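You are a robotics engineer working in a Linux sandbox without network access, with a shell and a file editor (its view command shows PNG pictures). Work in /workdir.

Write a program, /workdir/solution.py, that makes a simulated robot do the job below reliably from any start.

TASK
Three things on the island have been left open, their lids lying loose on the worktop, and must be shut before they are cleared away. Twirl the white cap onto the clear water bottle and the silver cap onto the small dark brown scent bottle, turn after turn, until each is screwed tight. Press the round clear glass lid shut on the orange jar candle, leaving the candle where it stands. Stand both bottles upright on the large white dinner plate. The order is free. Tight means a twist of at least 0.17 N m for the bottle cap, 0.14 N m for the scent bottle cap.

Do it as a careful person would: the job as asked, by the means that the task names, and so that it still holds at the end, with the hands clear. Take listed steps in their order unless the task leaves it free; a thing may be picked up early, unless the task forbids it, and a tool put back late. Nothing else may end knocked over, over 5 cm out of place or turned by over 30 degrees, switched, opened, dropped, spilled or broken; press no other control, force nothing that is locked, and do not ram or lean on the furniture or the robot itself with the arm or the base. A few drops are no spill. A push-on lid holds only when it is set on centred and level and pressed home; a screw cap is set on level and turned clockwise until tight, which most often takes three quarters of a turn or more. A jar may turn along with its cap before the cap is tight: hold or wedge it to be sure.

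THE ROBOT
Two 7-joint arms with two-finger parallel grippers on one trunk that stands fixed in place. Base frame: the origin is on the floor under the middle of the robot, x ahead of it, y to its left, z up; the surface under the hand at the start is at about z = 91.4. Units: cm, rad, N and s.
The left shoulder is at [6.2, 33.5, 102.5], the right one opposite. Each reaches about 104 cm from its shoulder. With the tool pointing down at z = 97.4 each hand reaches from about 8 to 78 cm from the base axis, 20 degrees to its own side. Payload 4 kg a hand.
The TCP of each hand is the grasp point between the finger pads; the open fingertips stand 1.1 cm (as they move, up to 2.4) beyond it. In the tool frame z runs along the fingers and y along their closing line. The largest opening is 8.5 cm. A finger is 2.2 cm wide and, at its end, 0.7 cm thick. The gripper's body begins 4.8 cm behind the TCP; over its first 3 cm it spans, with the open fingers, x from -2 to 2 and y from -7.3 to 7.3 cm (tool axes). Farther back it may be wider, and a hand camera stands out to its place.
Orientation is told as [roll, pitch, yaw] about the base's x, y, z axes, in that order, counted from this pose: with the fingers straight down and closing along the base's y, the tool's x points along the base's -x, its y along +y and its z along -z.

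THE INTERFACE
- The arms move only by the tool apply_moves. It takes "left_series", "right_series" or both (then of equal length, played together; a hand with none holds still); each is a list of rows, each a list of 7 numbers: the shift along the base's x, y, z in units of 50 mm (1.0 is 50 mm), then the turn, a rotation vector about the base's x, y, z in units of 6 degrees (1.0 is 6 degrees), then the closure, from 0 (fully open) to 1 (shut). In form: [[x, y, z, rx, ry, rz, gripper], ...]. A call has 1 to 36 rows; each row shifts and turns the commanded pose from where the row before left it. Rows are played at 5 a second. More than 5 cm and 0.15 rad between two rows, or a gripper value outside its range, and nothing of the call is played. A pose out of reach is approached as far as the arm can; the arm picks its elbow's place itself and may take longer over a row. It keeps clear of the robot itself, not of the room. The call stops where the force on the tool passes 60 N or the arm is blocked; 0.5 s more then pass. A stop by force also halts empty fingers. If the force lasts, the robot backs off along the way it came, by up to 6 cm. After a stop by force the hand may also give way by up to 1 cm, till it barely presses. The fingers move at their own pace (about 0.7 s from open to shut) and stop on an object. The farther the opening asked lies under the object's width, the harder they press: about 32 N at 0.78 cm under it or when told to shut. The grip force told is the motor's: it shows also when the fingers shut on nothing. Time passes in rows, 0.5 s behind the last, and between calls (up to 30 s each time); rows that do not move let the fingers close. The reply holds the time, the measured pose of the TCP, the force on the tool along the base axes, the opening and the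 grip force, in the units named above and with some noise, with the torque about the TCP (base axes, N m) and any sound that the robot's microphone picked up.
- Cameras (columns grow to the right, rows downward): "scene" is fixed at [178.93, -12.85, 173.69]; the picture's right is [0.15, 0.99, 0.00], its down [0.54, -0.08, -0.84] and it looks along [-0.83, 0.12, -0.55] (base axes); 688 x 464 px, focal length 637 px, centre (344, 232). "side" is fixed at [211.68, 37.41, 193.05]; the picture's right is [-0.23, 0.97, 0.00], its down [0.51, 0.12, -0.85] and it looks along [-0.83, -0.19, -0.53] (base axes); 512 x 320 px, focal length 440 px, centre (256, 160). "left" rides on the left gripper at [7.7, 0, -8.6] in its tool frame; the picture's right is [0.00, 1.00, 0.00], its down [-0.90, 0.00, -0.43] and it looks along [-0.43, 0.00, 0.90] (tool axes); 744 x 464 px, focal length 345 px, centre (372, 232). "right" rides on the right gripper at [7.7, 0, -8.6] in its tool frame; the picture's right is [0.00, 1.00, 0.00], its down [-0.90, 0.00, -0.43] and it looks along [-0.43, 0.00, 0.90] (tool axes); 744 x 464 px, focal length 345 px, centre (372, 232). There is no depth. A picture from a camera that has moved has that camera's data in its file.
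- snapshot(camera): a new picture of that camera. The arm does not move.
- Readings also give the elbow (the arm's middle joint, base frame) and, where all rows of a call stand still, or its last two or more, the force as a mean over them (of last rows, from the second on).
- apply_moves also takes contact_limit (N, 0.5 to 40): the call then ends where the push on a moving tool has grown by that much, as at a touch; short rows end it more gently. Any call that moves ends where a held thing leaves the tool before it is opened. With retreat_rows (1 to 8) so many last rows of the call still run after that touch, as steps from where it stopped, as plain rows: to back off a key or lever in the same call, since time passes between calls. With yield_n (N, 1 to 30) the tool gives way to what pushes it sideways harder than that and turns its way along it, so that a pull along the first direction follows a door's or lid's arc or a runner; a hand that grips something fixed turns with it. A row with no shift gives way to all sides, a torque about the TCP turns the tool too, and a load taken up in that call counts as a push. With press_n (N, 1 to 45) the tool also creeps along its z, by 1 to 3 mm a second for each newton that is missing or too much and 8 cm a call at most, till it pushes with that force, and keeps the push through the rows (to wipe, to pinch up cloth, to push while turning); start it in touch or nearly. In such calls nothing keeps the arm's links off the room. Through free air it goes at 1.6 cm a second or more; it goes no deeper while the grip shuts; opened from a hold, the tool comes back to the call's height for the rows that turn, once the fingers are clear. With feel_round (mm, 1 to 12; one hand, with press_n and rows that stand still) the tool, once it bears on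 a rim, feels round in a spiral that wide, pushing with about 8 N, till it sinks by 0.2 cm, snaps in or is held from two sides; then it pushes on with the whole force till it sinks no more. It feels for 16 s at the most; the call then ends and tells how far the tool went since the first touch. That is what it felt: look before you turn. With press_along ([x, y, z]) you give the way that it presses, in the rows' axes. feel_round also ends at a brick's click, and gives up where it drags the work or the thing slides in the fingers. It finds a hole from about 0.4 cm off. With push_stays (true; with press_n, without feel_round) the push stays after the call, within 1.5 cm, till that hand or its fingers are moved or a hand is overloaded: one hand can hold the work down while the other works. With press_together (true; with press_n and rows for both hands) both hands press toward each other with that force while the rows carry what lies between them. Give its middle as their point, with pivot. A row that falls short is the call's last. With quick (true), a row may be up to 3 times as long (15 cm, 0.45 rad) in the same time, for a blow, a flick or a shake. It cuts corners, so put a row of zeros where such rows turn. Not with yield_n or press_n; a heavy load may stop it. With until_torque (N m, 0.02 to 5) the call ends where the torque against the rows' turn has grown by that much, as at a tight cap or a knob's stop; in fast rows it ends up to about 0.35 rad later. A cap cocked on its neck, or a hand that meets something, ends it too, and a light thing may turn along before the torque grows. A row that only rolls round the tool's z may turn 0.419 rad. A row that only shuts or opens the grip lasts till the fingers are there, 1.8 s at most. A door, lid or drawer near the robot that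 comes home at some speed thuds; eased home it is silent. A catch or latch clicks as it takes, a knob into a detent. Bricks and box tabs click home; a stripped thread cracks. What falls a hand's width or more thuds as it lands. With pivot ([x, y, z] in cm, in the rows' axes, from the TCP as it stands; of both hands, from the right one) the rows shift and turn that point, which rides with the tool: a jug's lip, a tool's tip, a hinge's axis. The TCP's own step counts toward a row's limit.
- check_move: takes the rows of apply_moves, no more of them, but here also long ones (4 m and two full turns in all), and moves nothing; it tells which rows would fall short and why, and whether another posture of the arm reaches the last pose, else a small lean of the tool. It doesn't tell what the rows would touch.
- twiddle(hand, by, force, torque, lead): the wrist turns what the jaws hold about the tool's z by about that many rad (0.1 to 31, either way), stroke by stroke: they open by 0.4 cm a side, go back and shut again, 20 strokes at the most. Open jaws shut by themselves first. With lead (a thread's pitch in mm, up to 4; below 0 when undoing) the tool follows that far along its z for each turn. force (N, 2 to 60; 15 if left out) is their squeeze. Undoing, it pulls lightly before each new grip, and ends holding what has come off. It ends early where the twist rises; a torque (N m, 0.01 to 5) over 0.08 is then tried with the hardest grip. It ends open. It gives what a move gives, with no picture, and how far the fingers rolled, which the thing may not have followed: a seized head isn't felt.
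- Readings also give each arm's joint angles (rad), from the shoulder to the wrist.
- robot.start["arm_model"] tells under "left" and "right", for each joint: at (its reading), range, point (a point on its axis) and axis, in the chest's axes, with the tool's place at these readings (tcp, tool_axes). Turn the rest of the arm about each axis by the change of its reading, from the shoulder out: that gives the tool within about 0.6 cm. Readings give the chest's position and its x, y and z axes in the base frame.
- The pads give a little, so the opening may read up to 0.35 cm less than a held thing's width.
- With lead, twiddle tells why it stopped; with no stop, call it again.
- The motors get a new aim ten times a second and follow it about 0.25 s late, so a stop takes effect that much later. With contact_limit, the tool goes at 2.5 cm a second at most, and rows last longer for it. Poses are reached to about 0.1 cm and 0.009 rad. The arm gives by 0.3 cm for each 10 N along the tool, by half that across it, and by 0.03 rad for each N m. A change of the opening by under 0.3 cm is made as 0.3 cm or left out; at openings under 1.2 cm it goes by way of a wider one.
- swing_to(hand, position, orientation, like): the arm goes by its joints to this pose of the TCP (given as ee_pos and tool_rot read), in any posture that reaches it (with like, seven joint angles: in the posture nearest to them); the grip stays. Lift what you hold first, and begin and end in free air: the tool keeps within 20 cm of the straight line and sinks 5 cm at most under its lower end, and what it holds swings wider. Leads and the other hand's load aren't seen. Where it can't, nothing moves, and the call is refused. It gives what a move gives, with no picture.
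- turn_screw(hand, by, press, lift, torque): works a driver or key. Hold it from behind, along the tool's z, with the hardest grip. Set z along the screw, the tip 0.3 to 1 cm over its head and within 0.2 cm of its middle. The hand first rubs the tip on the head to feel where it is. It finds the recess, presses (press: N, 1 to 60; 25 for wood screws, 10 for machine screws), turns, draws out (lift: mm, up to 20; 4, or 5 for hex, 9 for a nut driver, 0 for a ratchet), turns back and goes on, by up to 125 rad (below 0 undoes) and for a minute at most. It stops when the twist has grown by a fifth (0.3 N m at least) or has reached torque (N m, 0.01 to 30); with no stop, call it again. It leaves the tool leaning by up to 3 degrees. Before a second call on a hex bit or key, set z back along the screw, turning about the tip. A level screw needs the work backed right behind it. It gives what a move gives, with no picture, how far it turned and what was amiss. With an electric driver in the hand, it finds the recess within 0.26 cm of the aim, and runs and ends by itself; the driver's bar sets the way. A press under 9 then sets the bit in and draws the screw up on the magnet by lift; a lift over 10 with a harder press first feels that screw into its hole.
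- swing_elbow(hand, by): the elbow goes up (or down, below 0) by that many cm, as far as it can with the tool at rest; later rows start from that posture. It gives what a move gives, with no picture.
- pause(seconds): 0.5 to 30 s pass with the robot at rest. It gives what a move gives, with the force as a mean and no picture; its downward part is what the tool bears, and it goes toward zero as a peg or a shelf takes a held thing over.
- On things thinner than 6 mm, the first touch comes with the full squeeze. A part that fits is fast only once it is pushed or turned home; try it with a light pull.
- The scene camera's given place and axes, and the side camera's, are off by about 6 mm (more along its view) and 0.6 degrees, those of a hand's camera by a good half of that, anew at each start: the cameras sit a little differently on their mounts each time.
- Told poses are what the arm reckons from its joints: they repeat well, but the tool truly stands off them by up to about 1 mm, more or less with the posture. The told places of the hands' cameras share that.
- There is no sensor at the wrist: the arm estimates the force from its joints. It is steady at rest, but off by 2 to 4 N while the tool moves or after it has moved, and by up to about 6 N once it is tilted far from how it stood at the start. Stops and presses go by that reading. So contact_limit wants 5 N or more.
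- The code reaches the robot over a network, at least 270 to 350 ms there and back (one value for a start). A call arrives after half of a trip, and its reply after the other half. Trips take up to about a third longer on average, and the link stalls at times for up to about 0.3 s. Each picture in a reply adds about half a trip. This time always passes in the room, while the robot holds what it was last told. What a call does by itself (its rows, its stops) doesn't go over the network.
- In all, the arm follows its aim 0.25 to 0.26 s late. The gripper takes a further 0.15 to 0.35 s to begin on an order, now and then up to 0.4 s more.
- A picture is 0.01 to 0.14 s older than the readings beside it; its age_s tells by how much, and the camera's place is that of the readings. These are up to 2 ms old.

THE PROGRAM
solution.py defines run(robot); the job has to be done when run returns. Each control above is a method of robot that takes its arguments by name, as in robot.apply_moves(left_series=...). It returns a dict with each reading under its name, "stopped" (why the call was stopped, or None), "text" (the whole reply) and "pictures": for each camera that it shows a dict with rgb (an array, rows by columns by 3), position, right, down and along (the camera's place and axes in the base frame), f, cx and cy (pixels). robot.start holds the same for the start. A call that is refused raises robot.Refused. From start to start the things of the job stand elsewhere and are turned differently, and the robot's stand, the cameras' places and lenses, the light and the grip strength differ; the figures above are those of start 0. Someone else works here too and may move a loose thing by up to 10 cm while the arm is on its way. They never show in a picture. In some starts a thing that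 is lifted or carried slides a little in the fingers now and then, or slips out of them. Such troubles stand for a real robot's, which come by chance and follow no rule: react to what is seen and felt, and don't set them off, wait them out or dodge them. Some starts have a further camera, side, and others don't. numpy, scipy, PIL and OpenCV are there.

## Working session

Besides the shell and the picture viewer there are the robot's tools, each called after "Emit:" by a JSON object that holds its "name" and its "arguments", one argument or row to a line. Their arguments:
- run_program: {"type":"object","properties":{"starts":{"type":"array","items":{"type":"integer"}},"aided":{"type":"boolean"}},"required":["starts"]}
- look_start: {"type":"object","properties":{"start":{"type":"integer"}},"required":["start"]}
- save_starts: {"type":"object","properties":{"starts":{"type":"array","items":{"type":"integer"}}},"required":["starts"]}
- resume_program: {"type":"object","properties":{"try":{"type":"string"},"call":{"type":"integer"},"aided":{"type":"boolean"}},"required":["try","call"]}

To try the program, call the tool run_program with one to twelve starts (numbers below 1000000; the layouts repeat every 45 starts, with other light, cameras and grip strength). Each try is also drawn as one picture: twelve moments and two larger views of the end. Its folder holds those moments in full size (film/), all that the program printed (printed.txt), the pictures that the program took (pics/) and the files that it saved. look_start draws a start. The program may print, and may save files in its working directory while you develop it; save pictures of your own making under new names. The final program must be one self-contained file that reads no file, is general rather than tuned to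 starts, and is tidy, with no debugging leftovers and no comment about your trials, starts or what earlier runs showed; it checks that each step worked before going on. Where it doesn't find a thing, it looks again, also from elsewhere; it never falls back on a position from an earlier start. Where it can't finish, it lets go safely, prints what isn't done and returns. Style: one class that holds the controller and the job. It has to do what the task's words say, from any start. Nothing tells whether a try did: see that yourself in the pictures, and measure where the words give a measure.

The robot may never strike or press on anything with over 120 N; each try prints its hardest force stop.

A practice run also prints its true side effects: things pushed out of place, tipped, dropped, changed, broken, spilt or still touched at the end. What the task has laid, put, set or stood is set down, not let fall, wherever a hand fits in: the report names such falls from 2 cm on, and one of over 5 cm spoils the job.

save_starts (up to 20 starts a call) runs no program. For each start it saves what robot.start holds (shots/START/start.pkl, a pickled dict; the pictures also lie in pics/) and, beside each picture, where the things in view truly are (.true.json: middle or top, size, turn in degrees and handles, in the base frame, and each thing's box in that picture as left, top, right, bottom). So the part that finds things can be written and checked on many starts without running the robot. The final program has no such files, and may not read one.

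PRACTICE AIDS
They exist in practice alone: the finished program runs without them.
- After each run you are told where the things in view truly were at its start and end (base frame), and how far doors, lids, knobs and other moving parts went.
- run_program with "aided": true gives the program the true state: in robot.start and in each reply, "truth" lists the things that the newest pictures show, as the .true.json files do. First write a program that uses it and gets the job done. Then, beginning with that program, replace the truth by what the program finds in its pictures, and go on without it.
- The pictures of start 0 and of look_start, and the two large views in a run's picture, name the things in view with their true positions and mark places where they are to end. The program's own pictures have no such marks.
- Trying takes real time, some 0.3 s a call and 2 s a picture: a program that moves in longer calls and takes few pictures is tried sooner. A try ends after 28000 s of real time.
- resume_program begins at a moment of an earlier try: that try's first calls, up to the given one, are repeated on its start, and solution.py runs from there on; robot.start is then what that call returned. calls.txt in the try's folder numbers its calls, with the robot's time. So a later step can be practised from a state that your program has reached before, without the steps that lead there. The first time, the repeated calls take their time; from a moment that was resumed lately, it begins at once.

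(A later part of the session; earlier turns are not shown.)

```bash
cd /workdir; cat src/c_see.py; cat src/aid.py
```

```text
    # ---------------------------------------------------------------- seeing

    def shot(self, camera, picture=None):
        picture = picture or self.robot.snapshot(camera=camera)["pictures"][camera]
        if camera in OTHER:
            return Shot(camera, picture, self.pose(camera), self.opening(camera))
        return Shot(camera, picture, None, None)

    def view(self, shot):
        """The shot's camera and edges, without what its own fingers cover."""
        view = view_of(shot.picture, self.mount.get(shot.camera, np.zeros(6)))
        fingers = []
        if shot.tool:
            half, tip = shot.opening / 2, fingertip(shot.opening)
            pad = [(1.2, half - 0.1, tip + 0.1), (1.2, half + 0.9, tip + 0.1), (1.2, half - 0.1, tip - 4),
                   (1.3, half + 1.6, tip - 3)]
            links = [(1.5, half + 0.1, tip - 3.8), (1.5, half + 2.3, tip - 3.6), (2, half + 4.6, tip - 6),
                     (2, 7.3, -7.5), (2, 0.4, -7)]
            for part, side in itertools.product((pad, links), (-1, 1)):
                corners = np.array([(flip * x, side * y, z) for x, y, z in part for flip in (-1, 1)])
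                fingers.append(shot.tool.p + corners @ shot.tool.R.T)
        return masked(view._replace(edges=edge_maps(shot.picture["rgb"])), fingers)

    def look(self, camera):
        return self.view(self.shot(camera))

    def calibrate_hand(self, hand, shots):
        """Set the hand's camera right, so that its pictures agree about the worktop's speckles."""
        pictures = [shot.picture for shot in shots if shot.camera == hand]
        pairs = [(a, b, *speckle_pairs(a, b)) for a, b in itertools.combinations(pictures, 2)]
        self.mount[hand] = fit_mount(lambda mount: np.concatenate(
            [(on_worktop(view_of(a, mount), in_a) - on_worktop(view_of(b, mount), in_b))[:, :2].ravel() / 0.08
             for a, b, in_a, in_b in pairs]), 0.3, 0.006)

    def calibrate_scene(self, shot):
        """Set the scene camera right, so that it shows the things where the hands' cameras found them."""
        view = self.view(shot)
        middles, pixels = [], []
        for name in (PLATE, CANDLE, LID, *BOTTLES):
            rough = self.best_match(name, [view], self.place[name], [self.yaw], lattice(6.0, 0.4), 0.2)
            middles.append(self.place[name] + SIZE[name].height / 2 * UP)
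            pixels.append(project(view, self.refine(name, [view], rough).foot + SIZE[name].height / 2 * UP))
        self.mount[shot.camera] = fit_mount(
            lambda mount: (project(view_of(shot.picture, mount), np.array(middles)) - pixels).ravel(), 0.8, 0.01)

    def solids(self, name, foot, yaw):
        """The corners of the solids that the thing looks like, with its cap once that is on."""
        circle = section = np.array([level(angle) for angle in np.arange(40) * np.pi / 20])
        if name == SCENT:
            section = (np.sign(circle) * np.abs(circle) ** (2 / SCENT_SQUARENESS) * [1, SCENT_ASPECT, 0]) @ spin(-yaw * UP)
        parts = [(section, rings, 0.0) for rings in SOLIDS[name]]
        if name in BOTTLES and name in self.shut:
            parts[-1] = circle, SOLIDS[BOTTLES[name].cap][0], SIZE[name].height - BOTTLES[name].seat - 0.25
        return [np.vstack([foot + radius * shape + (base + z) * UP for z, radius in rings])
                for shape, rings, base in parts]

    def has_room(self, name, feet, others):
        """Which of these places the thing can have, beside the others; a bottle may be on the plate."""
        free = np.ones(len(feet), bool)
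        for other, foot in others.items():
            stacked = {name, other} == {LID, CANDLE} or (PLATE in (name, other) and {name, other} & set(BOTTLES))
            if other != name and not stacked:
                free &= np.hypot(*(feet - foot)[:, :2].T) > 0.75 * (SIZE[name].radius + SIZE[other].radius)
        return free

    def best_match(self, name, views, foot, yaws, shifts, grain, others=None, known=False):
        """The best of these shifts and yaws; what the views leave open about a known thing stays as it was."""
        matches = []
        for yaw in yaws if name == SCENT else [self.yaw]:
            merits = scores = agreement(views, self.solids(name, foot, yaw), shifts, grain) / CLARITY[name]
            scores *= self.has_room(name, foot + shifts, others or {})
            if known:
                change = np.hypot(np.linalg.norm(foot + shifts - self.place[name], axis=1), 4 * (yaw - self.yaw))
                merits = scores - 0.3 * np.tanh(change / 0.5) ** 2
            best = merits.argmax()
            matches.append((merits[best], Match(scores[best], foot + shifts[best], yaw)))
        return max(matches, key=lambda pair: pair[0])[1]

    def refine(self, name, views, match, known=False):
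        for step, turn in ((0.2, 0.09), (0.05, 0.03)):
            yaws = match.yaw + turn * np.arange(-2, 3)
            match = self.best_match(name, views, match.foot, yaws, lattice(4 * step, step), step / 2, known=known)
        return match

    def search(self, name, views, middle, reach, others):
        """The best matches for a thing that stands on the worktop or in the plate, within reach of middle."""
        step = 0.8 if name == SCENT else 0.5
        rough = [self.best_match(name, views, np.array([*middle[:2], WORKTOP]) + cell, np.arange(10) * np.pi / 10,
                                 lattice(4.0, step), 0.47 * step, others) for cell in lattice(reach - 4.0, 8.0)]
        matches = []
        for match in sorted(rough, key=lambda match: -match.score)[:6]:
            if name in BOTTLES and PLATE in others and apart(match.foot, others[PLATE]) < 8:
                match.foot[2] += PLATE_FLOOR
            matches.append(self.refine(name, views, match))
        return sorted(matches, key=lambda match: -match.score)

    def find_all(self, views, least):
        """The best match for each thing that lies or stands by itself, and those that score under least."""
        found, middle = {}, np.array([64.0, 0.0])

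        def search(name):
            return self.search(name, views, middle, 52.0, {other: match.foot for other, match in found.items()})

        for name in (PLATE, CANDLE, SCENT, WATER):
            found[name] = search(name)[0]
        if CANDLE not in self.shut:
            mouth = found[CANDLE].foot + (SIZE[CANDLE].height - PLUG_HEIGHT) * UP
            on_jar = self.refine(LID, views, self.best_match(LID, views, mouth, [0.0], lattice(3.0, 0.4), 0.2))
            lying = [match for match in search(LID) if apart(match.foot, mouth) > 8]
            found[LID] = max([on_jar, *lying], key=lambda match: match.score)
        tall = [self.solids(name, found[name].foot, found[name].yaw)[0] for name in (CANDLE, *BOTTLES)]
        views = [masked(view, tall) for view in views]
        caps = [bottle.cap for name, bottle in BOTTLES.items() if name not in self.shut]
        choices = [choice for choice in itertools.product(*map(search, caps))
                   if all(apart(a.foot, b.foot) > 2.5 for a, b in itertools.combinations(choice, 2))]
        found.update(zip(caps, max(choices, key=lambda choice: sum(match.score for match in choice), default=())))
        return found, [name for name in dict.fromkeys((*found, *caps)) if name not in found or found[name].score < least]

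    def survey(self):
        """Find all things afresh, from more places if the first ones do not show them."""
        first = not self.mount
        shots = [self.shot(hand, self.robot.start["pictures"][hand]) for hand in OTHER if self.state is self.robot.start]
        for lookouts, least in zip(LOOKOUTS, (0.7, 0.6)):
            for hand in OTHER:
                side = np.sign(self.arms[hand]["shoulder"][1])
                if self.mount or hand == RIGHT:
                    self.park(OTHER[hand])
                for x, y, z, heading, pitch in lookouts:
                    R = frame(side * np.radians(heading), np.radians(pitch))
                    self.fly(hand, Pose(np.array([x, side * y, z], float), R))
                    self.set_jaws(hand, FULL_OPENING)
                    shots.append(self.shot(hand))
            for hand in OTHER if first else ():
                self.calibrate_hand(hand, shots)
            found, missing = self.find_all([self.view(shot) for shot in shots], least)
            if not missing:
                break
        else:
            raise Setback(f"the {missing[0]} is nowhere to be seen")
        self.place, self.yaw = {name: match.foot for name, match in found.items()}, found[SCENT].yaw
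        if self.area is None:
            hands = [self.robot.start[f"{hand}_ee_pos"] for hand in OTHER]
            self.area = Delaunay([point[:2] for point in (*self.place.values(), *hands)])
            self.calibrate_scene(self.shot("scene", self.robot.start["pictures"]["scene"]))

    def recheck(self, name, views):
        """The thing's best match near its known place; a clearly better one farther off means that it was moved."""
        known = self.place[name]
        rough = self.best_match(name, views, known, [self.yaw], lattice(0.8, 0.4), 0.2, known=True)
        here = self.refine(name, views, rough, known=True)
        if here.score < 0.85:
            there = self.search(name, views, known, 12.0, self.place)[0]
            turned = abs(wrap(there.yaw - here.yaw, np.pi)) > 0.3
            if there.score > max(0.75, 1.3 * here.score) and (apart(there.foot, known) > 1.5 or turned):
                self.place[name] = there.foot
                raise Setback(f"the {name} has been moved")
        return here

    def watch(self, hand):
        """Make sure that the plate and the tall things have kept their places, on the worktop or in this hand."""
        views = [self.look(hand), self.look("scene")]
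        if self.held[hand] and self.held[hand].name in BOTTLES:
            self.follow_slide(hand, views)
        for name in (WATER, SCENT, CANDLE, PLATE):
            if name not in [load.name for load in self.held.values() if load]:
                self.recheck(name, views)

    def confirm(self, hand, name):
        """The place of a thing that the hand's camera must now see where it is thought to be."""
        match = self.recheck(name, [self.look(hand)])
        if match.score < 0.42:
            raise Setback(f"the {name} is not where it was")
        self.place[name] = match.foot
        if name == SCENT:
            self.yaw = match.yaw
        return match.foot

    def follow_slide(self, hand, views):
        """Measure how far the held bottle or cap has slid down in the fingers, and allow for that from now on."""
        name, width, offset = self.held[hand]
        now = self.pose(hand)
        play, drops = (0.3, np.arange(-1.0, 7.0, 0.1)) if name in BOTTLES else (0.1, np.arange(-1.6, 1.0, 0.04))
        shifts = np.vstack([lattice(play, play) - drop * UP for drop in drops])
        match = self.best_match(name, views, self.place[name], [self.yaw], shifts, play / 3)
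        slide = self.place[name][2] - match.foot[2] if match.score > 0.5 else 0.0
        self.held[hand] = Load(name, width, offset - slide * UP @ now.R)
        self.check_hold(hand)
        return slide

    def inspect(self, hand, name):
        """Go to where the hand's camera has a good view of a thing, and confirm its place."""
        top = self.place[name] + SIZE[name].height * UP
        for pitch in np.radians((55, 40, 25, 10)):
            R = frame(self.bearing(hand, top), pitch)
            pose = Pose(top - R @ [-3.0, 0, 14.0], R)
            pose = shifted(pose, max(FLIGHT_Z - 3 - pose.p[2], 0) * UP)
            if self.posture(hand, pose) is not None:
                self.fly(hand, pose)
                self.set_jaws(hand, FULL_OPENING)
                return self.confirm(hand, name)
        raise Setback(f"the {hand} hand gets no view of the {name}")

import builtins, pickle, time, traceback
LOG = open("log.txt", "w")


def print(*words):
    builtins.print(*words, file=LOG, flush=True)
    if not str(words[0]).startswith(" "):
        builtins.print(str(words[0])[:130])


TRUE = {"water bottle": WATER, "room scent bottle": SCENT, "jar candle": CANDLE, "dinner plate": PLATE,
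        "bottle cap": WHITE_CAP, "scent bottle cap": SILVER_CAP, "candle lid": LID}


class Logged(Job):
    count = 0
    truth = {}

    def call(self, control, **arguments):
        t = time.time()
        try:
            r = super().call(control, **arguments)
        except Setback as e:
            print("   REFUSED", control, e); raise
        hand = arguments.get("hand") or next(k for k in arguments if "series" in k).split("_")[0]
        extra = [x for x in r["text"].split("\n") if not x.startswith(("left_", "right_", "chest", "clock", "left joints", "right joints"))]
        opts = {k: v for k, v in arguments.items() if "series" not in k and k not in ("hand", "position", "orientation", "like")}
        self.count += 1
        who = [f.name for f in traceback.extract_stack()[:-1] if f.name not in ("call", "play", "go", "run", "next_step", "<module>", "stand_still")][-2:]
        print("  #%d t=%.0f %s %s %s p=%s w=%.2f gf=%.0f F=%s q=%s %s (%.0fs)" % (
            self.count, r["clock"], "/".join(who), hand[0], opts or "", r[hand + "_ee_pos"], r[hand + "_opening"], r[hand + "_finger_force"],
            r[hand + "_ft_force"], np.round(r[hand + "_joint angles"], 1).tolist(),
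            "; ".join(extra).replace("; the commanded pose now lies on the row's line, as far along as the tool got", "").replace("the force on the tool changed by as much as was asked", "touch"), time.time() - t))
        return r

    def shot(self, camera, picture=None):
        if picture is not None:
            return super().shot(camera, picture)
        r = self.robot.snapshot(camera=camera)
        self.count += 1
        pic = r["pictures"][camera]
        tag = [f.name for f in traceback.extract_stack()[:-1] if f.name not in ("look", "<listcomp>")][-1]
        truth = {TRUE[t["name"]]: t for t in r.get("truth") or [] if t["name"] in TRUE}
        self.truth = {**self.truth, **truth}
        state = {k: v for k, v in self.state.items() if k not in ("pictures", "truth", "arm_model", "text")}
        small = dict(pic, rgb=cv2.imencode(".png", pic["rgb"])[1])
        pickle.dump({"pic": small, "truth": truth, "state": state, "camera": camera, "tag": tag, "held": {h: l and tuple(l) for h, l in self.held.items()},
                     "place": dict(self.place), "yaw": self.yaw, "shut": set(self.shut), "mount": dict(self.mount)},
                    open("s_%03d_%s_%s.pkl" % (self.count, camera, tag), "wb"))
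        for name, t in truth.items():
            if t["tilt"] > 6 and name != LID:
                print("   TILTED", name, t["centre"], t["tilt"])
            for hand, load in self.held.items():
                if load and load.name == name and name != LID and abs(self.pose(hand).p[2] + (self.pose(hand).R @ load.offset)[2] - t["foot_top_z"][0]) > 0.6:
                    print("   SLID", name, round(self.pose(hand).p[2] + (self.pose(hand).R @ load.offset)[2] - t["foot_top_z"][0], 2))
        return super().shot(camera, pic)

    def error(self, name, match):
        t = self.truth.get(name)
        text = "%s %s s=%.2f" % (name, match.foot.round(1).tolist(), match.score)
        if t:
            text += " err=%s" % (match.foot - [*t["centre"][:2], t["foot_top_z"][0]]).round(2).tolist()
            if name == SCENT:
                text += " yaw err %.0f" % np.degrees(wrap(match.yaw - np.radians(t["yaw"]), np.pi))
        return text

    def find_all(self, views, least):
        t = time.process_time()
        found, missing = super().find_all(views, least)
        print("   mounts", {k: (v * [1, 1, 1, 57, 57, 57]).round(2).tolist() for k, v in self.mount.items()})
        for name, match in found.items():
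            print("   found", self.error(name, match))
        print("   missing", missing, "%.0fs" % (time.process_time() - t))
        return found, missing

    def follow_slide(self, hand, views):
        slide = super().follow_slide(hand, views)
        name, _, offset = self.held[hand]
        t = self.truth.get(name)
        print("   slide %s %.2f" % (name, slide), "err", t and (self.place[name] - [*t["centre"][:2], t["foot_top_z"][0]]).round(2).tolist())
        return slide

    def refine(self, name, views, match, known=False):
        match = super().refine(name, views, match, known)
        stack = [f.name for f in traceback.extract_stack()]
        if stack[-2] == "set_cap_on" or (stack[-2] == "recheck" and "confirm" in stack):
            print("   saw", self.error(name, match))
        return match


def run(robot):
    pickle.dump({c: dict(p, rgb=cv2.imencode(".png", p["rgb"])[1]) for c, p in robot.start["pictures"].items()}, open("start_pics.pkl", "wb"))
    pickle.dump({k: v for k, v in robot.start.items() if k != "pictures"}, open("start_state.pkl", "wb"))
    Logged(robot).run()
```

```bash
cd /workdir; cat src/d_plan.py; cat tools/sum.sh tools/build.sh; ls runs | tail -30; ls runs/016_start30
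```

```text
    # ---------------------------------------------------------------- planning

    @contextmanager
    def supposing(self, name, foot, yaw=None, wary=False):
        """Plan for a while as if the thing stood there; wary plans keep wider margins."""
        before = self.place[name], self.yaw, self.wary
        self.place[name], self.yaw, self.wary = foot, self.yaw if yaw is None else yaw, wary
        try:
            yield
        finally:
            self.place[name], self.yaw, self.wary = before

    def on_plate(self, name):
        return name in self.place and apart(self.place[name], self.place[PLATE]) < SLOT_RADIUS + 1.5

    def free_spots(self, name, room):
        """Free places on the stretch of worktop that the things span, the nearest to this thing first."""
        low, high = self.area.min_bound, self.area.max_bound
        grid = np.mgrid[low[0]:high[0]:4.0, low[1]:high[1]:4.0].reshape(2, -1).T
        grid = np.vstack([self.place[name][:2], grid])
        grid = grid[self.area.find_simplex(grid) >= 0]
        columns = self.columns((name,))
        gaps = np.linalg.norm(grid[:, None] - columns[:, :2], axis=2) - columns[:, 2]
        grid = grid[gaps.min(axis=1) > SIZE[name].radius + room]
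        grid = grid[np.argsort(np.linalg.norm(grid - self.place[name][:2], axis=1))]
        return [np.array([x, y, WORKTOP]) for x, y in grid]

    def load_balls(self, name, pose):
        """Balls, in the tool's frame, round a thing that the hand grips at pose; a bottle may slide down."""
        (radius, height), foot = SIZE[name], self.place[name]
        lowest = 0.5 - SLIDE_ALLOWANCE * (name in BOTTLES)
        balls = [(*(foot + (radius - 0.5) * level(a) + z * UP), 0.5)
                 for a in np.arange(12) * np.pi / 6 for z in {lowest, 0.5}]
        balls = np.array(balls + [(*(foot + z * UP), radius) for z in np.arange(radius, height - 1, 3.0)])
        balls[:, :3] = (balls[:, :3] - pose.p) @ pose.R
        return balls

    def plan_carry(self, name, grip, goal, lift, beside=None):
        """Legs that lift a gripped thing so high over the worktop and bring it over or up to goal."""
        hand, start = grip.hand, grip.way[-1]
        load = [self.load_balls(name, start)]
        lifted = shifted(start, max(WORKTOP + lift - self.place[name][2], 0) * UP)
        over = Pose(np.array([*goal.p[:2], max(lifted.p[2], goal.p[2])]), goal.R)
        balls = np.vstack([self.hand_balls(grip.width), *load])
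        room = min(0.8, self.gap(self.carried(balls, [lifted]), (name,)) - 0.1)
        if room < 0 or self.gap(self.carried(balls, [over]), (name,)) < min(room, 0.5):
            return None
        angles = self.trace(hand, [start, lifted], grip.width, self.place, 0.0, grip.angles, beside=beside)
        if angles is None or self.posture(hand, over) is None:
            return None
        across = level(heading_of(over.p - lifted.p) + np.pi / 2)
        turn = turn_between(start.R, goal.R)
        for swerve, share in itertools.product((0, -8, 8, -16, 16, -24, 24), (0.5, 0.0, 1.0)):
            via = Pose((lifted.p + over.p) / 2 + swerve * across, spin(turn * share) @ start.R)
            if swerve and self.area.find_simplex(via.p[:2]) < 0:
                continue
            way = [lifted, via, over]
            if self.trace(hand, way, grip.width, (name,), min(room, 0.5), angles, load, beside) is not None:
                return way
        return None

    def grip_pose(self, name, foot, R):
        """The pose that grips a thing; on a cap the fingertips are just above its lower edge."""
        if name in BOTTLES:
            return Pose(foot + (BOTTLES[name].top if R[2, 2] < -0.7 else BOTTLES[name].side)[0] * UP, R)
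        lean = np.hypot(R[0, 2], R[1, 2])
        return Pose(foot + (0.2 + 1.1 * lean) * UP - fingertip(2 * SIZE[name].radius) * R[:, 2], R)

    @staticmethod
    def gape(name, width):
        """The opening with which the fingers come to a thing and leave it."""
        return min(width + (3.0 if name in BOTTLES else 1.8), FULL_OPENING)

    def plan_approach(self, hand, name, pose, width, room, beside=None):
        """Legs from flying height to a gripping pose, which also serve to leave it, and the joints there."""
        if name not in BOTTLES or pose.R[2, 2] < -0.7:
            steps = [-(7.0 if name == SCENT else 3.5) * pose.R[:, 2]]
        else:
            steps = [-back * level(heading_of(pose.R[:, 2])) + 1.5 * UP for back in (8.0, 4.0)]
        without = (name, PLATE) if apart(pose.p, self.place[PLATE]) < 8 else (name,)
        for step in steps if self.posture(hand, pose) is not None else ():
            ready = shifted(pose, step)
            if self.gap(self.carried(self.hand_balls(self.gape(name, width)), [ready, pose]), without) >= room:
                way = [self.aloft(hand, ready), ready, pose]
                angles = self.trace(hand, way, self.gape(name, width), without, room, beside=beside)
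                if angles is not None:
                    return way, angles
        return None

    def plan_grips(self, hand, name, pitch, beside=None):
        """Ways to take a bottle or a cap with the fingers at this pitch, the best first."""
        foot = self.place[name]
        bearing = self.bearing(hand, foot)
        if name in BOTTLES:
            width = (BOTTLES[name].side if pitch == SIDEWAYS else BOTTLES[name].top)[1]
        else:
            width = 2 * SIZE[name].radius
        options = [(bearing + turn, width) for turn in (fan(120, 12) if pitch == SIDEWAYS else fan(160, 20))]
        if name == SCENT:
            options = [(self.yaw, width), (self.yaw + np.pi, width)]
            options += [(self.yaw + side * np.pi / 2, SCENT_LENGTH) for side in (-1, 1) if pitch == SIDEWAYS]
            options.sort(key=lambda option: abs(wrap(option[0] - bearing)) + 0.3 * option[1])
        for room in (2.0, 0.8):
            for heading, width in list(options):
                pose = self.grip_pose(name, foot, frame(heading, pitch))
                found = self.plan_approach(hand, name, pose, width, room, beside)
                if found:
                    options.remove((heading, width))
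                    yield Grip(hand, *found, heading, width)

    def plan_move(self, name, targets, grips=None, lifts=LIFTS, beside=None):
        """A grip, and the lowest legs that carry the thing to above one of the targets (foot, yaw or None)."""
        if grips is None:
            pitches = (SIDEWAYS, DOWNWARD) if name in BOTTLES else (DOWNWARD, np.radians(72), np.radians(55))
            grips = [grip for pitch, hand in itertools.product(pitches, OTHER)
                     for grip in itertools.islice(self.plan_grips(hand, name, pitch), 2)]
        goals = []
        for (foot, yaw), grip in itertools.product(targets, grips):
            if self.reach(grip.hand, foot) > max(EASY_REACH, self.reach(OTHER[grip.hand], foot)):
                continue
            start = grip.way[-1]
            radial = wrap(self.bearing(grip.hand, foot) - grip.heading)
            for aside in fan(90, 18) if yaw is None else wrap(yaw - self.yaw - radial, np.pi) + fan(180, 180):
                turn = spin((radial + aside) * UP)
                goal = Pose(foot + turn @ (start.p - self.place[name]), turn @ start.R)
                angles = self.posture(grip.hand, goal)
                if angles is not None:
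                    strain = abs(aside) + np.linalg.norm(goal.p - start.p) / 20 + max(0.9 - angles[3], 0)
                    goals.append((strain + 0.5 * (start.R[2, 2] < -0.7) + 0.3 * (grip.width == SCENT_LENGTH), grip, goal))
        goals.sort(key=lambda option: option[0])
        goals = list(itertools.islice(((grip, goal) for _, grip, goal in goals
                                       if self.plan_approach(grip.hand, name, goal, grip.width, 0.6, beside)), 12))
        for lift, (grip, goal) in itertools.product(lifts, goals):
            way = self.plan_carry(name, grip, goal, lift, beside)
            if way:
                return grip, way, goal
        return None

    def stations(self, name, suits):
        """Free places (foot, yaw or None) for a bottle at which suits() holds with something to spare."""
        for foot in self.free_spots(name, 4.5):
            yaws = [self.bearing(hand, foot) + turn for turn in fan(35, 35) for hand in OTHER]
            for yaw in yaws if name == SCENT else [None]:
                with self.supposing(name, foot, yaw, wary=True):
                    good = suits()
                if good:
                    yield foot, yaw

    def plan_shift(self, name, suits):
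        """A move of a bottle to a nearby station, and a low one if there is any."""
        stations, targets = self.stations(name, suits), []
        while len(targets) < 40 and (more := list(itertools.islice(stations, 5))):
            targets += more
            plan = self.plan_move(name, more, lifts=LIFTS[:2])
            if plan:
                return plan
        return self.plan_move(name, targets)

    def twirl_pose(self, hand, name, neck):
        """The pose in which the held cap just meets the neck."""
        return self.grip_pose(BOTTLES[name].cap, neck, frame(self.bearing(hand, neck), DOWNWARD))

    def plan_capping(self, name):
        """A side grip on the bottle, where it stands, beside which the other hand can fetch and twirl the cap."""
        cap = BOTTLES[name].cap
        sweep = np.array([(*(radius * level(a) + z * UP), size) for a in np.arange(12) * np.pi / 6
                          for radius, z, size in ((7.2, -9.6, 2.6), (3.5, -3.0, 2.0))])
        for capper in self.nearest_first(cap):
            on = self.twirl_pose(capper, name, self.place[name] + SIZE[name].height * UP)
            way = [shifted(on, 6 * UP), shifted(on, -1.5 * UP)]
            if self.trace(capper, way, 4.0, (name,), 1.5, load=[sweep]) is None:
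                continue
            for hold in itertools.islice(self.plan_grips(OTHER[capper], name, SIDEWAYS), 2):
                arm = self.body(hold.hand, hold.angles, hold.width)
                if self.trace(capper, way, 4.0, (name,), 1.5, beside=arm[:10]) is not None:
                    if self.plan_fetch(capper, name, arm):
                        return hold
        return None

    def plan_fetch(self, hand, name, arm):
        """A grip on the bottle's cap, and legs that carry it to where the hand's camera sees the neck."""
        cap = BOTTLES[name].cap
        on = self.twirl_pose(hand, name, self.place[name] + SIZE[name].height * UP)
        watch = shifted(on, 3.0 * UP - 3.0 * on.R[:, 0])
        for grip in itertools.islice(self.plan_grips(hand, cap, DOWNWARD, arm), 2):
            for lift in LIFTS:
                way = self.plan_carry(cap, grip, watch, lift, arm)
                if way:
                    return grip, [*way, watch]
        return None

    def plan_plating(self, name, grips=None):
        """A move onto the plate: the first bottle goes to its far side, the second across from it."""
        centre = self.place[PLATE] + PLATE_FLOOR * UP
        there = [self.place[other] for other in BOTTLES if other != name and self.on_plate(other)]
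        if there:
            sides = heading_of(centre - there[0]) + fan(12, 12)
            feet = [there[0] + 2 * SLOT_RADIUS * level(side) for side in sides]
        else:
            feet = [centre + SLOT_RADIUS * level(self.bearing(LEFT, centre) + side) for side in fan(15, 15)]
        return self.plan_move(name, [(np.array([*foot[:2], centre[2]]), None) for foot in feet], grips)

    @staticmethod
    def finger_pose(tip, heading, pitch, roll, opening):
        """The pose, with one finger above the other, that has the inner edge of the lower one's end at tip."""
        R = frame(heading, pitch, roll)
        return Pose(tip - R @ [0, np.sign(roll) * opening / 2, fingertip(opening)], R)

    def scoop_legs(self, foot, heading, roll):
        """Down before the lid, in under its rim, up with the rim until it lies flat on the finger."""
        stages = ((8.0, 4.0, 33), (6.5, 0.75, 33), (3.7, 0.75, 33), (2.7, 2.2, 18))
        return [self.finger_pose(foot - before * level(heading) + height * UP, heading, np.radians(pitch), roll,
                                 SCOOP_OPENING) for before, height, pitch in stages]

    def lid_pose(self, foot, heading, roll):
        """The pose that holds the lid level with its underside at foot."""
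        tip = foot - (PLUG_RADIUS + 0.33) * level(heading) + PLUG_HEIGHT * UP
        return self.finger_pose(tip, heading, 0.0, roll, RIM_THICKNESS)

    def plan_lid(self, hand):
        """The scoop's heading and roll, and legs that carry the lid from there to above the jar."""
        foot, mouth = self.place[LID], self.place[CANDLE] + SIZE[CANDLE].height * UP
        for room, turn, roll in itertools.product((2.0, 0.7), fan(105, 15), (np.pi / 2, -np.pi / 2)):
            heading = self.bearing(hand, foot) + turn
            scoop = self.scoop_legs(foot, heading, roll)
            raised = foot + 1.5 * level(heading) + LIFTS[1] * UP
            way = [self.aloft(hand, scoop[0]), *scoop, self.lid_pose(raised, heading, roll)]
            if self.gap(np.array([[*(foot + 2.5 * level(heading) + UP), SIZE[LID].radius]]), (LID,)) < 0.5:
                continue
            angles = self.trace(hand, way, SCOOP_OPENING, (LID,), room)
            for final in self.bearing(hand, mouth) + fan(105, 15) if angles is not None else ():
                on, over = (self.lid_pose(mouth + z * UP, final, roll) for z in (-0.4, 2.5))
                out = shifted(on, -3.0 * level(final))
                if self.trace(hand, [over, on, out, shifted(out, 6 * UP)], 1.7, (LID, CANDLE), room) is None:
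                    continue
                with self.supposing(LID, raised):
                    for lift in (LIFTS[1], 13.8, LIFTS[-1]):
                        carry = self.plan_carry(LID, Grip(hand, way, angles, heading, RIM_THICKNESS), over, lift)
                        if carry:
                            return heading, roll, [way[-1], *carry, over]
        return None

    def plan_press(self, hand):
        """Legs that bring the shut fingers' lower edge onto the middle of the lid on the jar."""
        top = self.place[LID] + SIZE[LID].height * UP
        for pitch, turn in itertools.product(np.radians((80, 65, 50, 40, 30, 22, 15)), fan(90, 15)):
            R = frame(self.bearing(hand, top) + turn, pitch)
            touch = Pose(top - R @ [-1.1, 0, fingertip(0.0)], R)
            ready = shifted(touch, 6 * UP)
            angles = self.posture(hand, ready)
            if angles is not None and angles[3] > 0.5:
                way = [self.aloft(hand, ready), ready, touch]
                if self.trace(hand, way, 0.0, (LID, CANDLE), 1.5) is not None:
                    return way
        return None

#!/bin/bash
# sum.sh NNN : anomalies of a batch
for d in /workdir/runs/$1_start*; do echo "== $(basename $d) $(tail -1 $d/log.txt | cut -c1-100) | rolled $(grep -o 'fingers rolled: [-0-9.]*' $d/log.txt | cut -d' ' -f3 | tr '\n' ' ') feel $(grep -c feel_round $d/log.txt) surveys $(grep -c '   missing' $d/log.txt)"
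grep -n "Setback\|left the tool\|SLID\|TILTED\|REFUSED\|blocked\|thud\|press_n': 5\|missing \['\|crack" $d/log.txt | sed 's/ q=\[[^]]*\]//; s/; the commanded pose.*//; s/ F=\[[^]]*\]//' | cut -c1-190 | head -${2:-8}; done
#!/bin/bash
# build.sh [dev] -> solution.py
cd /workdir
{ cat src/a_head.py; echo; cat src/a_sight.py src/b_motion.py src/c_see.py src/d_plan.py src/e_job.py
  if [ "$1" = dev ]; then echo; echo; cat src/aid.py; else printf '\n\ndef run(robot):\n    Job(robot).run()\n'; fi; } > ${2:-solution.py}
python -c "import ast,sys; ast.parse(open('${2:-solution.py}').read())" && wc -l ${2:-solution.py}
014_start2
014_start3
014_start4
014_start5
014_start7
014_start8
015_start11
015_start12
015_start13
015_start15
015_start16
015_start17
015_start19
015_start21
015_start23
015_start24
015_start25
015_start8
016_start26
016_start27
016_start28
016_start29
016_start30
016_start31
016_start32
016_start33
016_start34
016_start37
016_start38
016_start39
calls.txt
film
film.png
log.txt
pics
printed.txt
s_002_left_survey.pkl
s_004_left_survey.pkl
s_007_right_survey.pkl
s_009_right_survey.pkl
s_012_left_watch.pkl
s_013_scene_watch.pkl
s_015_left_confirm.pkl
s_021_right_watch.pkl
s_022_scene_watch.pkl
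s_024_right_confirm.pkl
s_028_right_set_cap_on.pkl
s_037_left_watch.pkl
s_038_scene_watch.pkl
s_040_left_watch.pkl
s_041_scene_watch.pkl
s_045_left_confirm.pkl
s_050_right_watch.pkl
s_051_scene_watch.pkl
s_053_right_confirm.pkl
s_057_right_watch.pkl
s_058_scene_watch.pkl
s_062_right_confirm.pkl
s_066_right_watch.pkl
s_067_scene_watch.pkl
s_069_right_confirm.pkl
s_074_left_watch.pkl
s_075_scene_watch.pkl
s_077_left_confirm.pkl
s_082_left_set_cap_on.pkl
s_096_left_watch.pkl
s_097_scene_watch.pkl
s_099_left_confirm.pkl
s_104_left_watch.pkl
s_105_scene_watch.pkl
s_107_left_watch.pkl
s_108_scene_watch.pkl
s_113_left_confirm.pkl
s_117_right_confirm.pkl
s_119_right_confirm.pkl
s_122_right_watch.pkl
s_123_scene_watch.pkl
s_125_right_confirm.pkl
s_132_right_watch.pkl
s_133_scene_watch.pkl
s_134_right_confirm.pkl
s_143_right_watch.pkl
s_144_scene_watch.pkl
s_146_right_confirm.pkl
s_159_left_survey.pkl
s_161_left_survey.pkl
s_165_right_survey.pkl
s_167_right_survey.pkl
solution.py
start_pics.pkl
start_state.pkl
```

```bash
cd /workdir; sed 's/ q=\[[^]]*\]//' runs/016_start30/log.txt | sed -n '60,112p' | cut -c1-230; cat runs/016_start30/printed.txt
```

```text
  #63 t=189 deliver/rise r  p=[51.57, 12.81, 124.37] w=7.49 gf=0 F=[3.2, -1.4, 0.6]  (8s)
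  #64 t=198 fly/swing r  p=[61.63, 7.31, 124.42] w=7.49 gf=0 F=[4.5, 0.0, -2.9]  (27s)
  #65 t=199 take/set_jaws r  p=[61.65, 7.3, 124.43] w=8.51 gf=0 F=[4.5, -0.1, -3.1]  (5s)
  #68 t=202 cap_bottle/take r  p=[61.6, 7.27, 98.36] w=8.51 gf=0 F=[3.7, -0.1, -2.0]  (10s)
   saw scent bottle [59.5, 15.1, 91.3] s=0.95 err=[0.11, -0.13, -0.06] yaw err 0
  #70 t=205 cap_bottle/take r  p=[59.52, 15.11, 96.86] w=8.51 gf=0 F=[3.7, 0.0, -2.6]  (10s)
  #71 t=207 shut_on/set_jaws r  p=[59.54, 15.11, 96.9] w=7.16 gf=40 F=[3.2, -0.1, -2.0]  (6s)
  #72 t=211 fly/swing l  p=[47.23, 14.74, 124.45] w=8.48 gf=0 F=[-1.2, -0.9, 0.1]  (9s)
  #73 t=212 take/set_jaws l  p=[47.22, 14.78, 124.41] w=4.49 gf=0 F=[-1.6, -0.8, -0.1]  (4s)
  #76 t=216 cap_bottle/take l  p=[47.3, 14.82, 97.51] w=4.49 gf=0 F=[-0.7, -0.7, 0.8]  (6s)
   saw silver cap [47.2, 14.9, 91.4] s=1.30 err=[-0.2, -0.1, 0.0]
  #78 t=218 cap_bottle/take l  p=[47.08, 14.91, 94.12] w=4.49 gf=0 F=[-1.8, -1.7, 0.3]  (4s)
  #79 t=219 take/settle l  p=[47.27, 14.86, 93.96] w=4.49 gf=0 F=[-2.2, -1.2, 0.2]  (2s)
  #80 t=221 shut_on/set_jaws l  p=[47.27, 14.86, 93.98] w=2.64 gf=35 F=[-2.1, -1.2, 0.4]  (3s)
  #81 t=224 cap_bottle/carry l  p=[56.74, 16.04, 109.38] w=2.64 gf=36 F=[-1.1, 1.5, -0.4]  (7s)
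   slide silver cap 0.00 err [-0.04, 0.06, 0.0]
   saw scent bottle [59.4, 15.1, 91.3] s=1.11 err=[-0.14, -0.13, -0.06] yaw err -1
  #83 t=227 set_cap_on/carry l  p=[59.44, 14.99, 106.91] w=2.64 gf=36 F=[-0.9, -1.7, 1.4]  (6s)
  #84 t=229 set_cap_on/lower l {'contact_limit': 6.0} p=[59.45, 14.99, 106.12] w=2.64 gf=35 F=[-2.1, -1.4, 2.0] stopped in row 8 (left hand): touch (6s)
  #85 t=233 cap_bottle/set_cap_on l {'press_n': 8, 'feel_round': 4} p=[59.48, 15.09, 105.11] w=2.64 gf=35 F=[-1.1, -1.3, -1.3] the left tool went since the first touch: [0.05, 0.11, -1.01]; stopped in row 3 (left hand): it sank an
  #86 t=262 cap_bottle/twirl l {'by': 12.0, 'torque': 0.29000000000000004, 'lead': 3.0} p=[59.5, 15.08, 104.77] w=4.03 gf=0 F=[-1.5, -0.9, 0.4] fingers rolled: 4.538; strokes: 4; stopped: the twist at the wrist rose to the torque 
  #87 t=264 shut_a_bottle/cap_bottle l  p=[59.59, 15.09, 108.7] w=4.03 gf=0 F=[-1.3, -1.2, -1.2]  (3s)
  #88 t=265 fly/rise l  p=[59.52, 15.06, 124.42] w=4.03 gf=0 F=[-1.1, -2.5, -0.7]  (3s)
  #89 t=269 fly/swing l  p=[29.1, 60.58, 128.44] w=4.03 gf=0 F=[0.2, -1.7, 0.1]  (8s)
  #90 t=270 let_go/set_jaws r  p=[59.58, 15.02, 96.9] w=8.51 gf=0 F=[4.2, 0.9, -2.8]  (3s)
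  #91 t=273 cap_bottle/let_go r  p=[61.82, 7.28, 98.33] w=8.48 gf=0 F=[3.2, 1.6, -2.4]  (7s)
  #92 t=276 cap_bottle/rise r  p=[58.66, 4.97, 124.41] w=8.51 gf=0 F=[3.7, 1.0, -3.2]  (6s)
  #93 t=281 park/fly r  p=[29.01, -60.58, 128.39] w=8.48 gf=0 F=[0.7, 1.0, 2.3]  (12s)
  #94 t=290 fly/swing l  p=[51.92, 12.71, 124.44] w=4.03 gf=0 F=[-1.5, 1.3, -0.4]  (27s)
  #95 t=292 take/set_jaws l  p=[51.94, 12.7, 124.44] w=7.42 gf=0 F=[-1.8, 1.6, -1.0]  (5s)
  #98 t=295 move/take l  p=[51.84, 12.71, 98.26] w=7.42 gf=0 F=[-1.7, 3.1, -1.3]  (8s)
   saw scent bottle [59.7, 15.1, 91.3] s=1.00 err=[0.18, 0.02, -0.06] yaw err 2
  #100 t=298 move/take l  p=[59.71, 15.17, 96.96] w=7.42 gf=0 F=[-3.4, 2.5, -1.4]  (7s)
  #101 t=299 take/settle l  p=[59.67, 15.07, 96.83] w=7.42 gf=0 F=[-1.5, 2.9, -0.7]  (3s)
  #102 t=301 shut_on/set_jaws l  p=[59.66, 15.12, 96.85] w=4.49 gf=38 F=[-1.7, 3.1, -0.6]  (5s)
  #103 t=304 deliver/carry l  p=[71.94, 17.25, 103.55] w=4.39 gf=37 F=[-1.9, 1.8, -1.8]  (7s)
   SLID scent bottle 0.64
   SLID scent bottle 0.64
   slide scent bottle 0.50 err [0.36, 0.06, 0.14]
  #106 t=308 deliver/carry l  p=[87.74, 20.02, 103.69] w=4.39 gf=37 F=[-1.9, 1.1, -3.6]  (7s)
   SLID scent bottle 0.78
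   SLID scent bottle 0.78
   slide scent bottle -0.40 err [0.42, -0.1, 1.18]
  #109 t=313 touch_down/lower l {'contact_limit': 6.0} p=[87.75, 20.0, 98.79] w=4.39 gf=37 F=[-2.0, -2.0, -0.3] stopped in row 17 (left hand): touch (10s)
  #110 t=315 touch_down/lower l {'contact_limit': 6.0} p=[87.75, 20.0, 98.79] w=4.39 gf=37 F=[-2.0, -1.7, 0.3] stopped in row 4 (left hand): touch (4s)
  #111 t=316 let_go/set_jaws l  p=[87.7, 20.01, 98.75] w=7.42 gf=0 F=[-2.6, -1.9, -0.7]  (3s)
  #112 t=318 deliver/let_go l  p=[79.8, 21.2, 100.28] w=7.42 gf=0 F=[-1.3, -0.8, -1.8]  (2s)
   saw scent bottle [87.7, 19.8, 92.0] s=0.92 err=[0.01, -0.11, -0.01] yaw err -1
  #114 t=321 deliver/rise l  p=[79.73, 21.31, 124.33] w=7.42 gf=0 F=[-4.3, -0.3, -1.7]  (2s)
  #115 t=328 fly/swing l  p=[29.17, 60.59, 128.39] w=7.42 gf=0 F=[0.5, 0.5, 0.5]  (7s)
  #116 t=334 fly/swing r  p=[84.64, -9.15, 121.37] w=8.51 gf=0 F=[2.7, -1.4, 3.0]  (7s)
   saw jar candle [95.6, -5.7, 91.4] s=1.03 err=[0.05, -0.1, 0.0]
  #118 t=337 inspect/fly r  p=[64.51, -25.7, 121.34] w=8.48 gf=0 F=[1.1, -1.0, 3.0]  (3s)
The job is done.
```

```bash
cd /workdir; for d in runs/01[3-6]_start*; do f=$d/log.txt; [ -f $f ] || f=$d/printed.txt; echo "$(basename $d): $(grep 'shut_on/set_jaws' $f | sed -E 's/.*p=\[[^,]*, [^,]*, ([0-9.]*)\] w=([0-9.]*) gf=([0-9]*).*/z\1:\2\/\3/' | tr '\n' ' ')"; done
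```

```text
013_start1: 
014_start2: z98.08:5.28/33 z94.07:3.12/38 z100.24:4.51/42 z96.85:7.15/40 z94.09:2.68/38 
014_start3: z98.21:5.76/22 z98.06:5.72/21 z94.02:3.12/22 z97.0:4.44/22 z96.79:4.44/24 z94.03:2.68/21 
014_start4: z98.05:5.80/20 z93.96:3.12/20 z97.0:4.44/20 z94.08:2.67/19 z96.9:4.44/21 
014_start5: z98.21:5.64/31 z93.97:3.12/35 z100.18:4.48/38 z96.8:4.44/35 z94.16:2.68/32 
014_start7: z98.29:5.64/29 z93.95:3.12/34 z100.12:4.44/37 z96.87:7.15/36 z97.07:7.13/36 z94.04:2.69/32 
014_start8: z100.15:4.45/38 z96.87:7.13/36 z93.93:2.68/31 z96.9:7.16/37 z97.08:7.16/38 z98.12:5.63/30 z98.24:5.40/34 z93.92:3.11/34 
015_start11: z96.93:7.17/31 z97.01:4.41/31 z94.13:2.67/28 z110.4:2.64/21 z98.2:5.55/25 z94.07:3.15/30 
015_start12: z98.26:5.47/33 z98.07:5.36/35 z93.99:3.17/35 z97.01:7.15/38 z94.14:2.69/34 
015_start13: z98.22:5.71/24 z98.0:5.75/25 z94.08:3.13/25 z100.18:4.52/27 z96.91:7.17/26 z94.01:2.69/25 
015_start15: z98.17:5.62/25 z94.02:3.07/26 z96.97:7.18/28 z96.83:4.44/28 z94.1:2.66/27 
015_start16: z98.17:5.49/20 z94.01:3.16/31 z96.86:7.16/33 z94.0:2.67/32 
015_start17: z98.15:5.63/28 z94.06:3.11/32 z100.22:4.45/33 z96.79:4.45/32 z94.0:2.69/29 
015_start19: z98.07:5.75/19 z98.11:5.75/20 z94.02:3.15/20 z97.0:4.44/19 z96.9:4.44/20 z94.04:2.69/19 z96.9:4.39/20 
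015_start21: z98.15:5.51/24 z98.12:5.32/21 z93.96:3.12/32 z96.96:7.14/34 z96.85:7.14/34 z94.09:2.70/29 z96.98:4.48/32 
015_start23: z98.23:5.64/25 z94.1:3.16/28 z96.99:4.40/28 z96.8:4.40/26 z97.01:7.16/29 z96.87:4.48/29 z93.99:2.68/27 
015_start24: z98.06:5.73/20 z93.99:3.12/20 z96.97:4.40/21 z96.85:7.15/23 z93.98:2.67/20 
015_start25: z98.21:5.57/28 z93.98:3.14/34 z100.15:4.45/37 z96.86:7.17/38 z94.14:2.62/32 
015_start8: z100.2:4.45/37 z96.84:7.16/38 z94.11:2.68/31 z96.92:7.16/38 z98.29:5.63/30 z97.98:5.47/25 z94.0:3.11/32 
016_start26: z98.21:5.68/21 z93.96:3.16/24 z96.93:4.45/23 z96.95:7.17/25 z94.05:2.69/21 
016_start27: z98.21:5.60/28 z98.08:5.40/31 z93.96:3.12/34 z96.96:4.40/34 z96.95:4.44/35 z93.94:2.68/34 
016_start28: z110.39:2.68/22 z98.12:5.76/20 z93.96:3.16/20 z96.93:7.16/21 z94.11:2.68/19 
016_start29: z98.08:5.68/20 z98.2:5.68/18 z93.95:3.16/21 z100.19:4.44/22 z96.83:7.16/21 z94.08:2.69/19 z96.91:4.49/22 
016_start30: z98.18:5.48/26 z94.05:3.14/37 z96.96:4.46/38 z96.9:7.16/40 z93.98:2.64/35 z96.85:4.49/38 
016_start31: z98.16:5.55/27 z98.11:5.55/26 z93.94:3.16/34 z96.96:7.16/35 z94.05:2.64/30 
016_start32: z110.48:2.69/30 z98.03:5.60/24 z93.96:3.17/30 z97.03:4.48/30 z93.94:2.69/27 z96.94:4.40/28 
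016_start33: z98.24:5.43/32 z94.06:3.15/41 z96.94:4.41/42 z96.92:4.44/40 z94.05:2.67/39 
016_start34: z98.23:5.40/27 z94.01:3.12/31 z96.94:4.44/31 z96.87:4.39/31 z94.06:2.69/30 
016_start37: z98.22:5.64/31 z94.08:3.12/35 z96.88:4.44/37 z96.95:4.44/36 z94.1:2.69/33 z96.97:4.39/34 
016_start38: z98.09:5.60/28 z98.14:5.56/29 z94.02:3.11/34 z100.08:4.48/38 z96.91:4.45/35 z94.02:2.68/34 z96.96:4.39/33 
016_start39: z110.42:2.39/26 z110.48:2.44/26 z110.46:2.44/33 
```

```bash
cd /workdir; sed 's/ q=\[[^]]*\]//' runs/016_start30/log.txt | sed -n '14,58p' | cut -c1-260; grep -l crack runs/*/log.txt runs/*/printed.txt
```

```text
   missing [] 17s
  #10 t=45 fly/swing r  p=[29.23, -60.57, 128.45] w=8.51 gf=0 F=[1.3, -0.6, 2.2]  (26s)
  #11 t=55 fly/swing l  p=[31.12, -10.47, 124.41] w=8.51 gf=0 F=[-0.7, -2.0, 0.7]  (15s)
  #14 t=58 cap_bottle/take l  p=[30.97, -10.4, 99.62] w=8.51 gf=0 F=[-0.6, -1.0, -1.1]  (4s)
   saw water bottle [31.2, -18.4, 91.4] s=0.68 err=[-0.15, -0.1, 0.0]
  #16 t=61 cap_bottle/take l  p=[31.22, -18.51, 98.2] w=8.51 gf=0 F=[-0.8, 0.4, 1.9]  (3s)
  #17 t=62 take/settle l  p=[31.3, -18.36, 98.16] w=8.51 gf=0 F=[-0.9, -0.2, 2.4]  (2s)
  #18 t=64 shut_on/set_jaws l  p=[31.29, -18.34, 98.18] w=5.48 gf=26 F=[-1.1, -0.2, 3.6]  (3s)
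  #19 t=66 take/fly r  p=[47.34, -24.91, 124.3] w=8.51 gf=0 F=[1.5, -0.8, 1.0] heard: crack (8s)
  #20 t=68 take/set_jaws r  p=[47.39, -25.05, 124.32] w=4.92 gf=0 F=[1.3, -0.3, 1.3]  (4s)
  #23 t=71 cap_bottle/take r  p=[47.25, -24.99, 97.47] w=4.92 gf=0 F=[0.9, -0.3, 2.0]  (7s)
   saw white cap [47.5, -25.0, 91.4] s=1.21 err=[0.15, -0.05, 0.0]
  #25 t=74 cap_bottle/take r  p=[47.57, -25.06, 94.03] w=4.92 gf=0 F=[0.4, -0.1, 2.4]  (4s)
  #26 t=76 shut_on/set_jaws r  p=[47.55, -25.06, 94.05] w=3.14 gf=37 F=[0.4, -0.1, 2.4]  (6s)
  #27 t=80 cap_bottle/carry r  p=[28.74, -19.83, 115.2] w=3.14 gf=36 F=[1.5, -0.8, 0.4]  (15s)
   slide white cap -0.04 err [0.14, 0.08, 0.09]
   saw water bottle [31.3, -18.4, 91.4] s=0.81 err=[-0.03, 0.07, -0.0]
  #29 t=83 set_cap_on/carry r  p=[31.19, -18.44, 112.81] w=3.14 gf=36 F=[1.1, -1.4, 1.5]  (7s)
  #30 t=84 set_cap_on/settle r  p=[31.29, -18.48, 112.82] w=3.14 gf=37 F=[0.8, -0.8, 1.1]  (4s)
  #31 t=86 set_cap_on/lower r {'contact_limit': 6.0} p=[31.34, -18.41, 111.67] w=3.14 gf=36 F=[1.3, -0.3, 1.7] stopped in row 9 (right hand): touch (8s)
  #32 t=116 cap_bottle/twirl r {'by': 12.0, 'torque': 0.32, 'lead': 3.0} p=[31.18, -18.4, 111.51] w=4.72 gf=0 F=[0.2, 0.4, 0.3] fingers rolled: 4.381; strokes: 4; stopped: the twist at the wrist rose to the torque asked for (87s)
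  #33 t=117 shut_a_bottle/cap_bottle r  p=[31.11, -18.42, 115.51] w=4.72 gf=0 F=[1.2, -1.3, -0.4]  (4s)
  #34 t=119 fly/rise r  p=[31.12, -18.43, 124.38] w=4.72 gf=0 F=[1.2, 0.2, -1.0]  (3s)
  #35 t=121 park/fly r  p=[29.07, -60.66, 128.4] w=4.72 gf=0 F=[0.9, 0.5, 1.8]  (7s)
  #36 t=128 deliver/carry l  p=[76.89, 7.86, 104.88] w=5.28 gf=25 F=[-2.2, 1.6, -1.7]  (20s)
   slide water bottle 0.30 err [0.17, -0.09, -0.2]
  #39 t=133 deliver/carry l  p=[95.42, 18.48, 104.9] w=5.28 gf=25 F=[-2.5, 0.9, -1.2]  (9s)
   slide water bottle 0.00 err [0.09, -0.07, -0.18]
  #42 t=139 touch_down/lower l {'contact_limit': 6.0} p=[95.49, 18.41, 98.81] w=5.28 gf=25 F=[-2.7, 1.6, 0.4] stopped in row 21 (left hand): touch (14s)
  #43 t=141 let_go/set_jaws l  p=[95.48, 18.41, 98.81] w=8.48 gf=0 F=[-2.8, 1.7, 0.0]  (4s)
  #44 t=142 deliver/let_go l  p=[91.44, 19.01, 100.31] w=8.48 gf=0 F=[-1.2, 1.4, 0.2]  (3s)
   saw water bottle [95.5, 18.4, 92.0] s=0.56 err=[0.17, -0.08, 0.0]
  #46 t=145 deliver/rise l  p=[91.5, 19.12, 124.4] w=8.48 gf=0 F=[-3.3, -0.2, -0.6]  (2s)
  #47 t=153 fly/swing l  p=[29.15, 60.53, 128.43] w=8.48 gf=0 F=[-1.4, -0.9, -0.7]  (7s)
  #48 t=164 fly/swing r  p=[50.7, 14.96, 124.36] w=4.72 gf=0 F=[4.2, 1.6, -2.7]  (13s)
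  #49 t=165 take/set_jaws r  p=[50.72, 14.98, 124.36] w=7.42 gf=0 F=[3.9, 1.4, -2.7]  (2s)
  #52 t=168 move/take r  p=[50.65, 15.02, 98.49] w=7.42 gf=0 F=[3.6, 1.2, -2.3]  (2s)
   saw scent bottle [49.1, 22.8, 91.4] s=1.04 err=[0.2, -0.05, 0.0] yaw err -0
  #54 t=171 move/take r  p=[49.11, 22.83, 96.91] w=7.42 gf=0 F=[3.7, 0.5, -3.1]  (3s)
  #55 t=173 shut_on/set_jaws r  p=[49.09, 22.8, 96.96] w=4.46 gf=38 F=[3.7, 0.7, -2.9]  (2s)
  #56 t=178 deliver/carry r  p=[59.33, 15.09, 99.45] w=4.46 gf=38 F=[2.7, -1.5, -2.0]  (8s)
   slide scent bottle 0.10 err [-0.04, -0.06, -0.11]
  #59 t=182 touch_down/lower r {'contact_limit': 6.0} p=[59.31, 15.01, 96.94] w=4.46 gf=38 F=[4.0, -1.9, 2.1] stopped in row 10 (right hand): touch (5s)
  #60 t=184 let_go/set_jaws r  p=[59.31, 15.0, 96.93] w=7.49 gf=0 F=[4.0, -2.0, 2.3]  (6s)
  #61 t=187 deliver/let_go r  p=[51.56, 12.71, 98.42] w=7.49 gf=0 F=[4.7, 0.5, -0.2]  (7s)
runs/016_start30/log.txt
```

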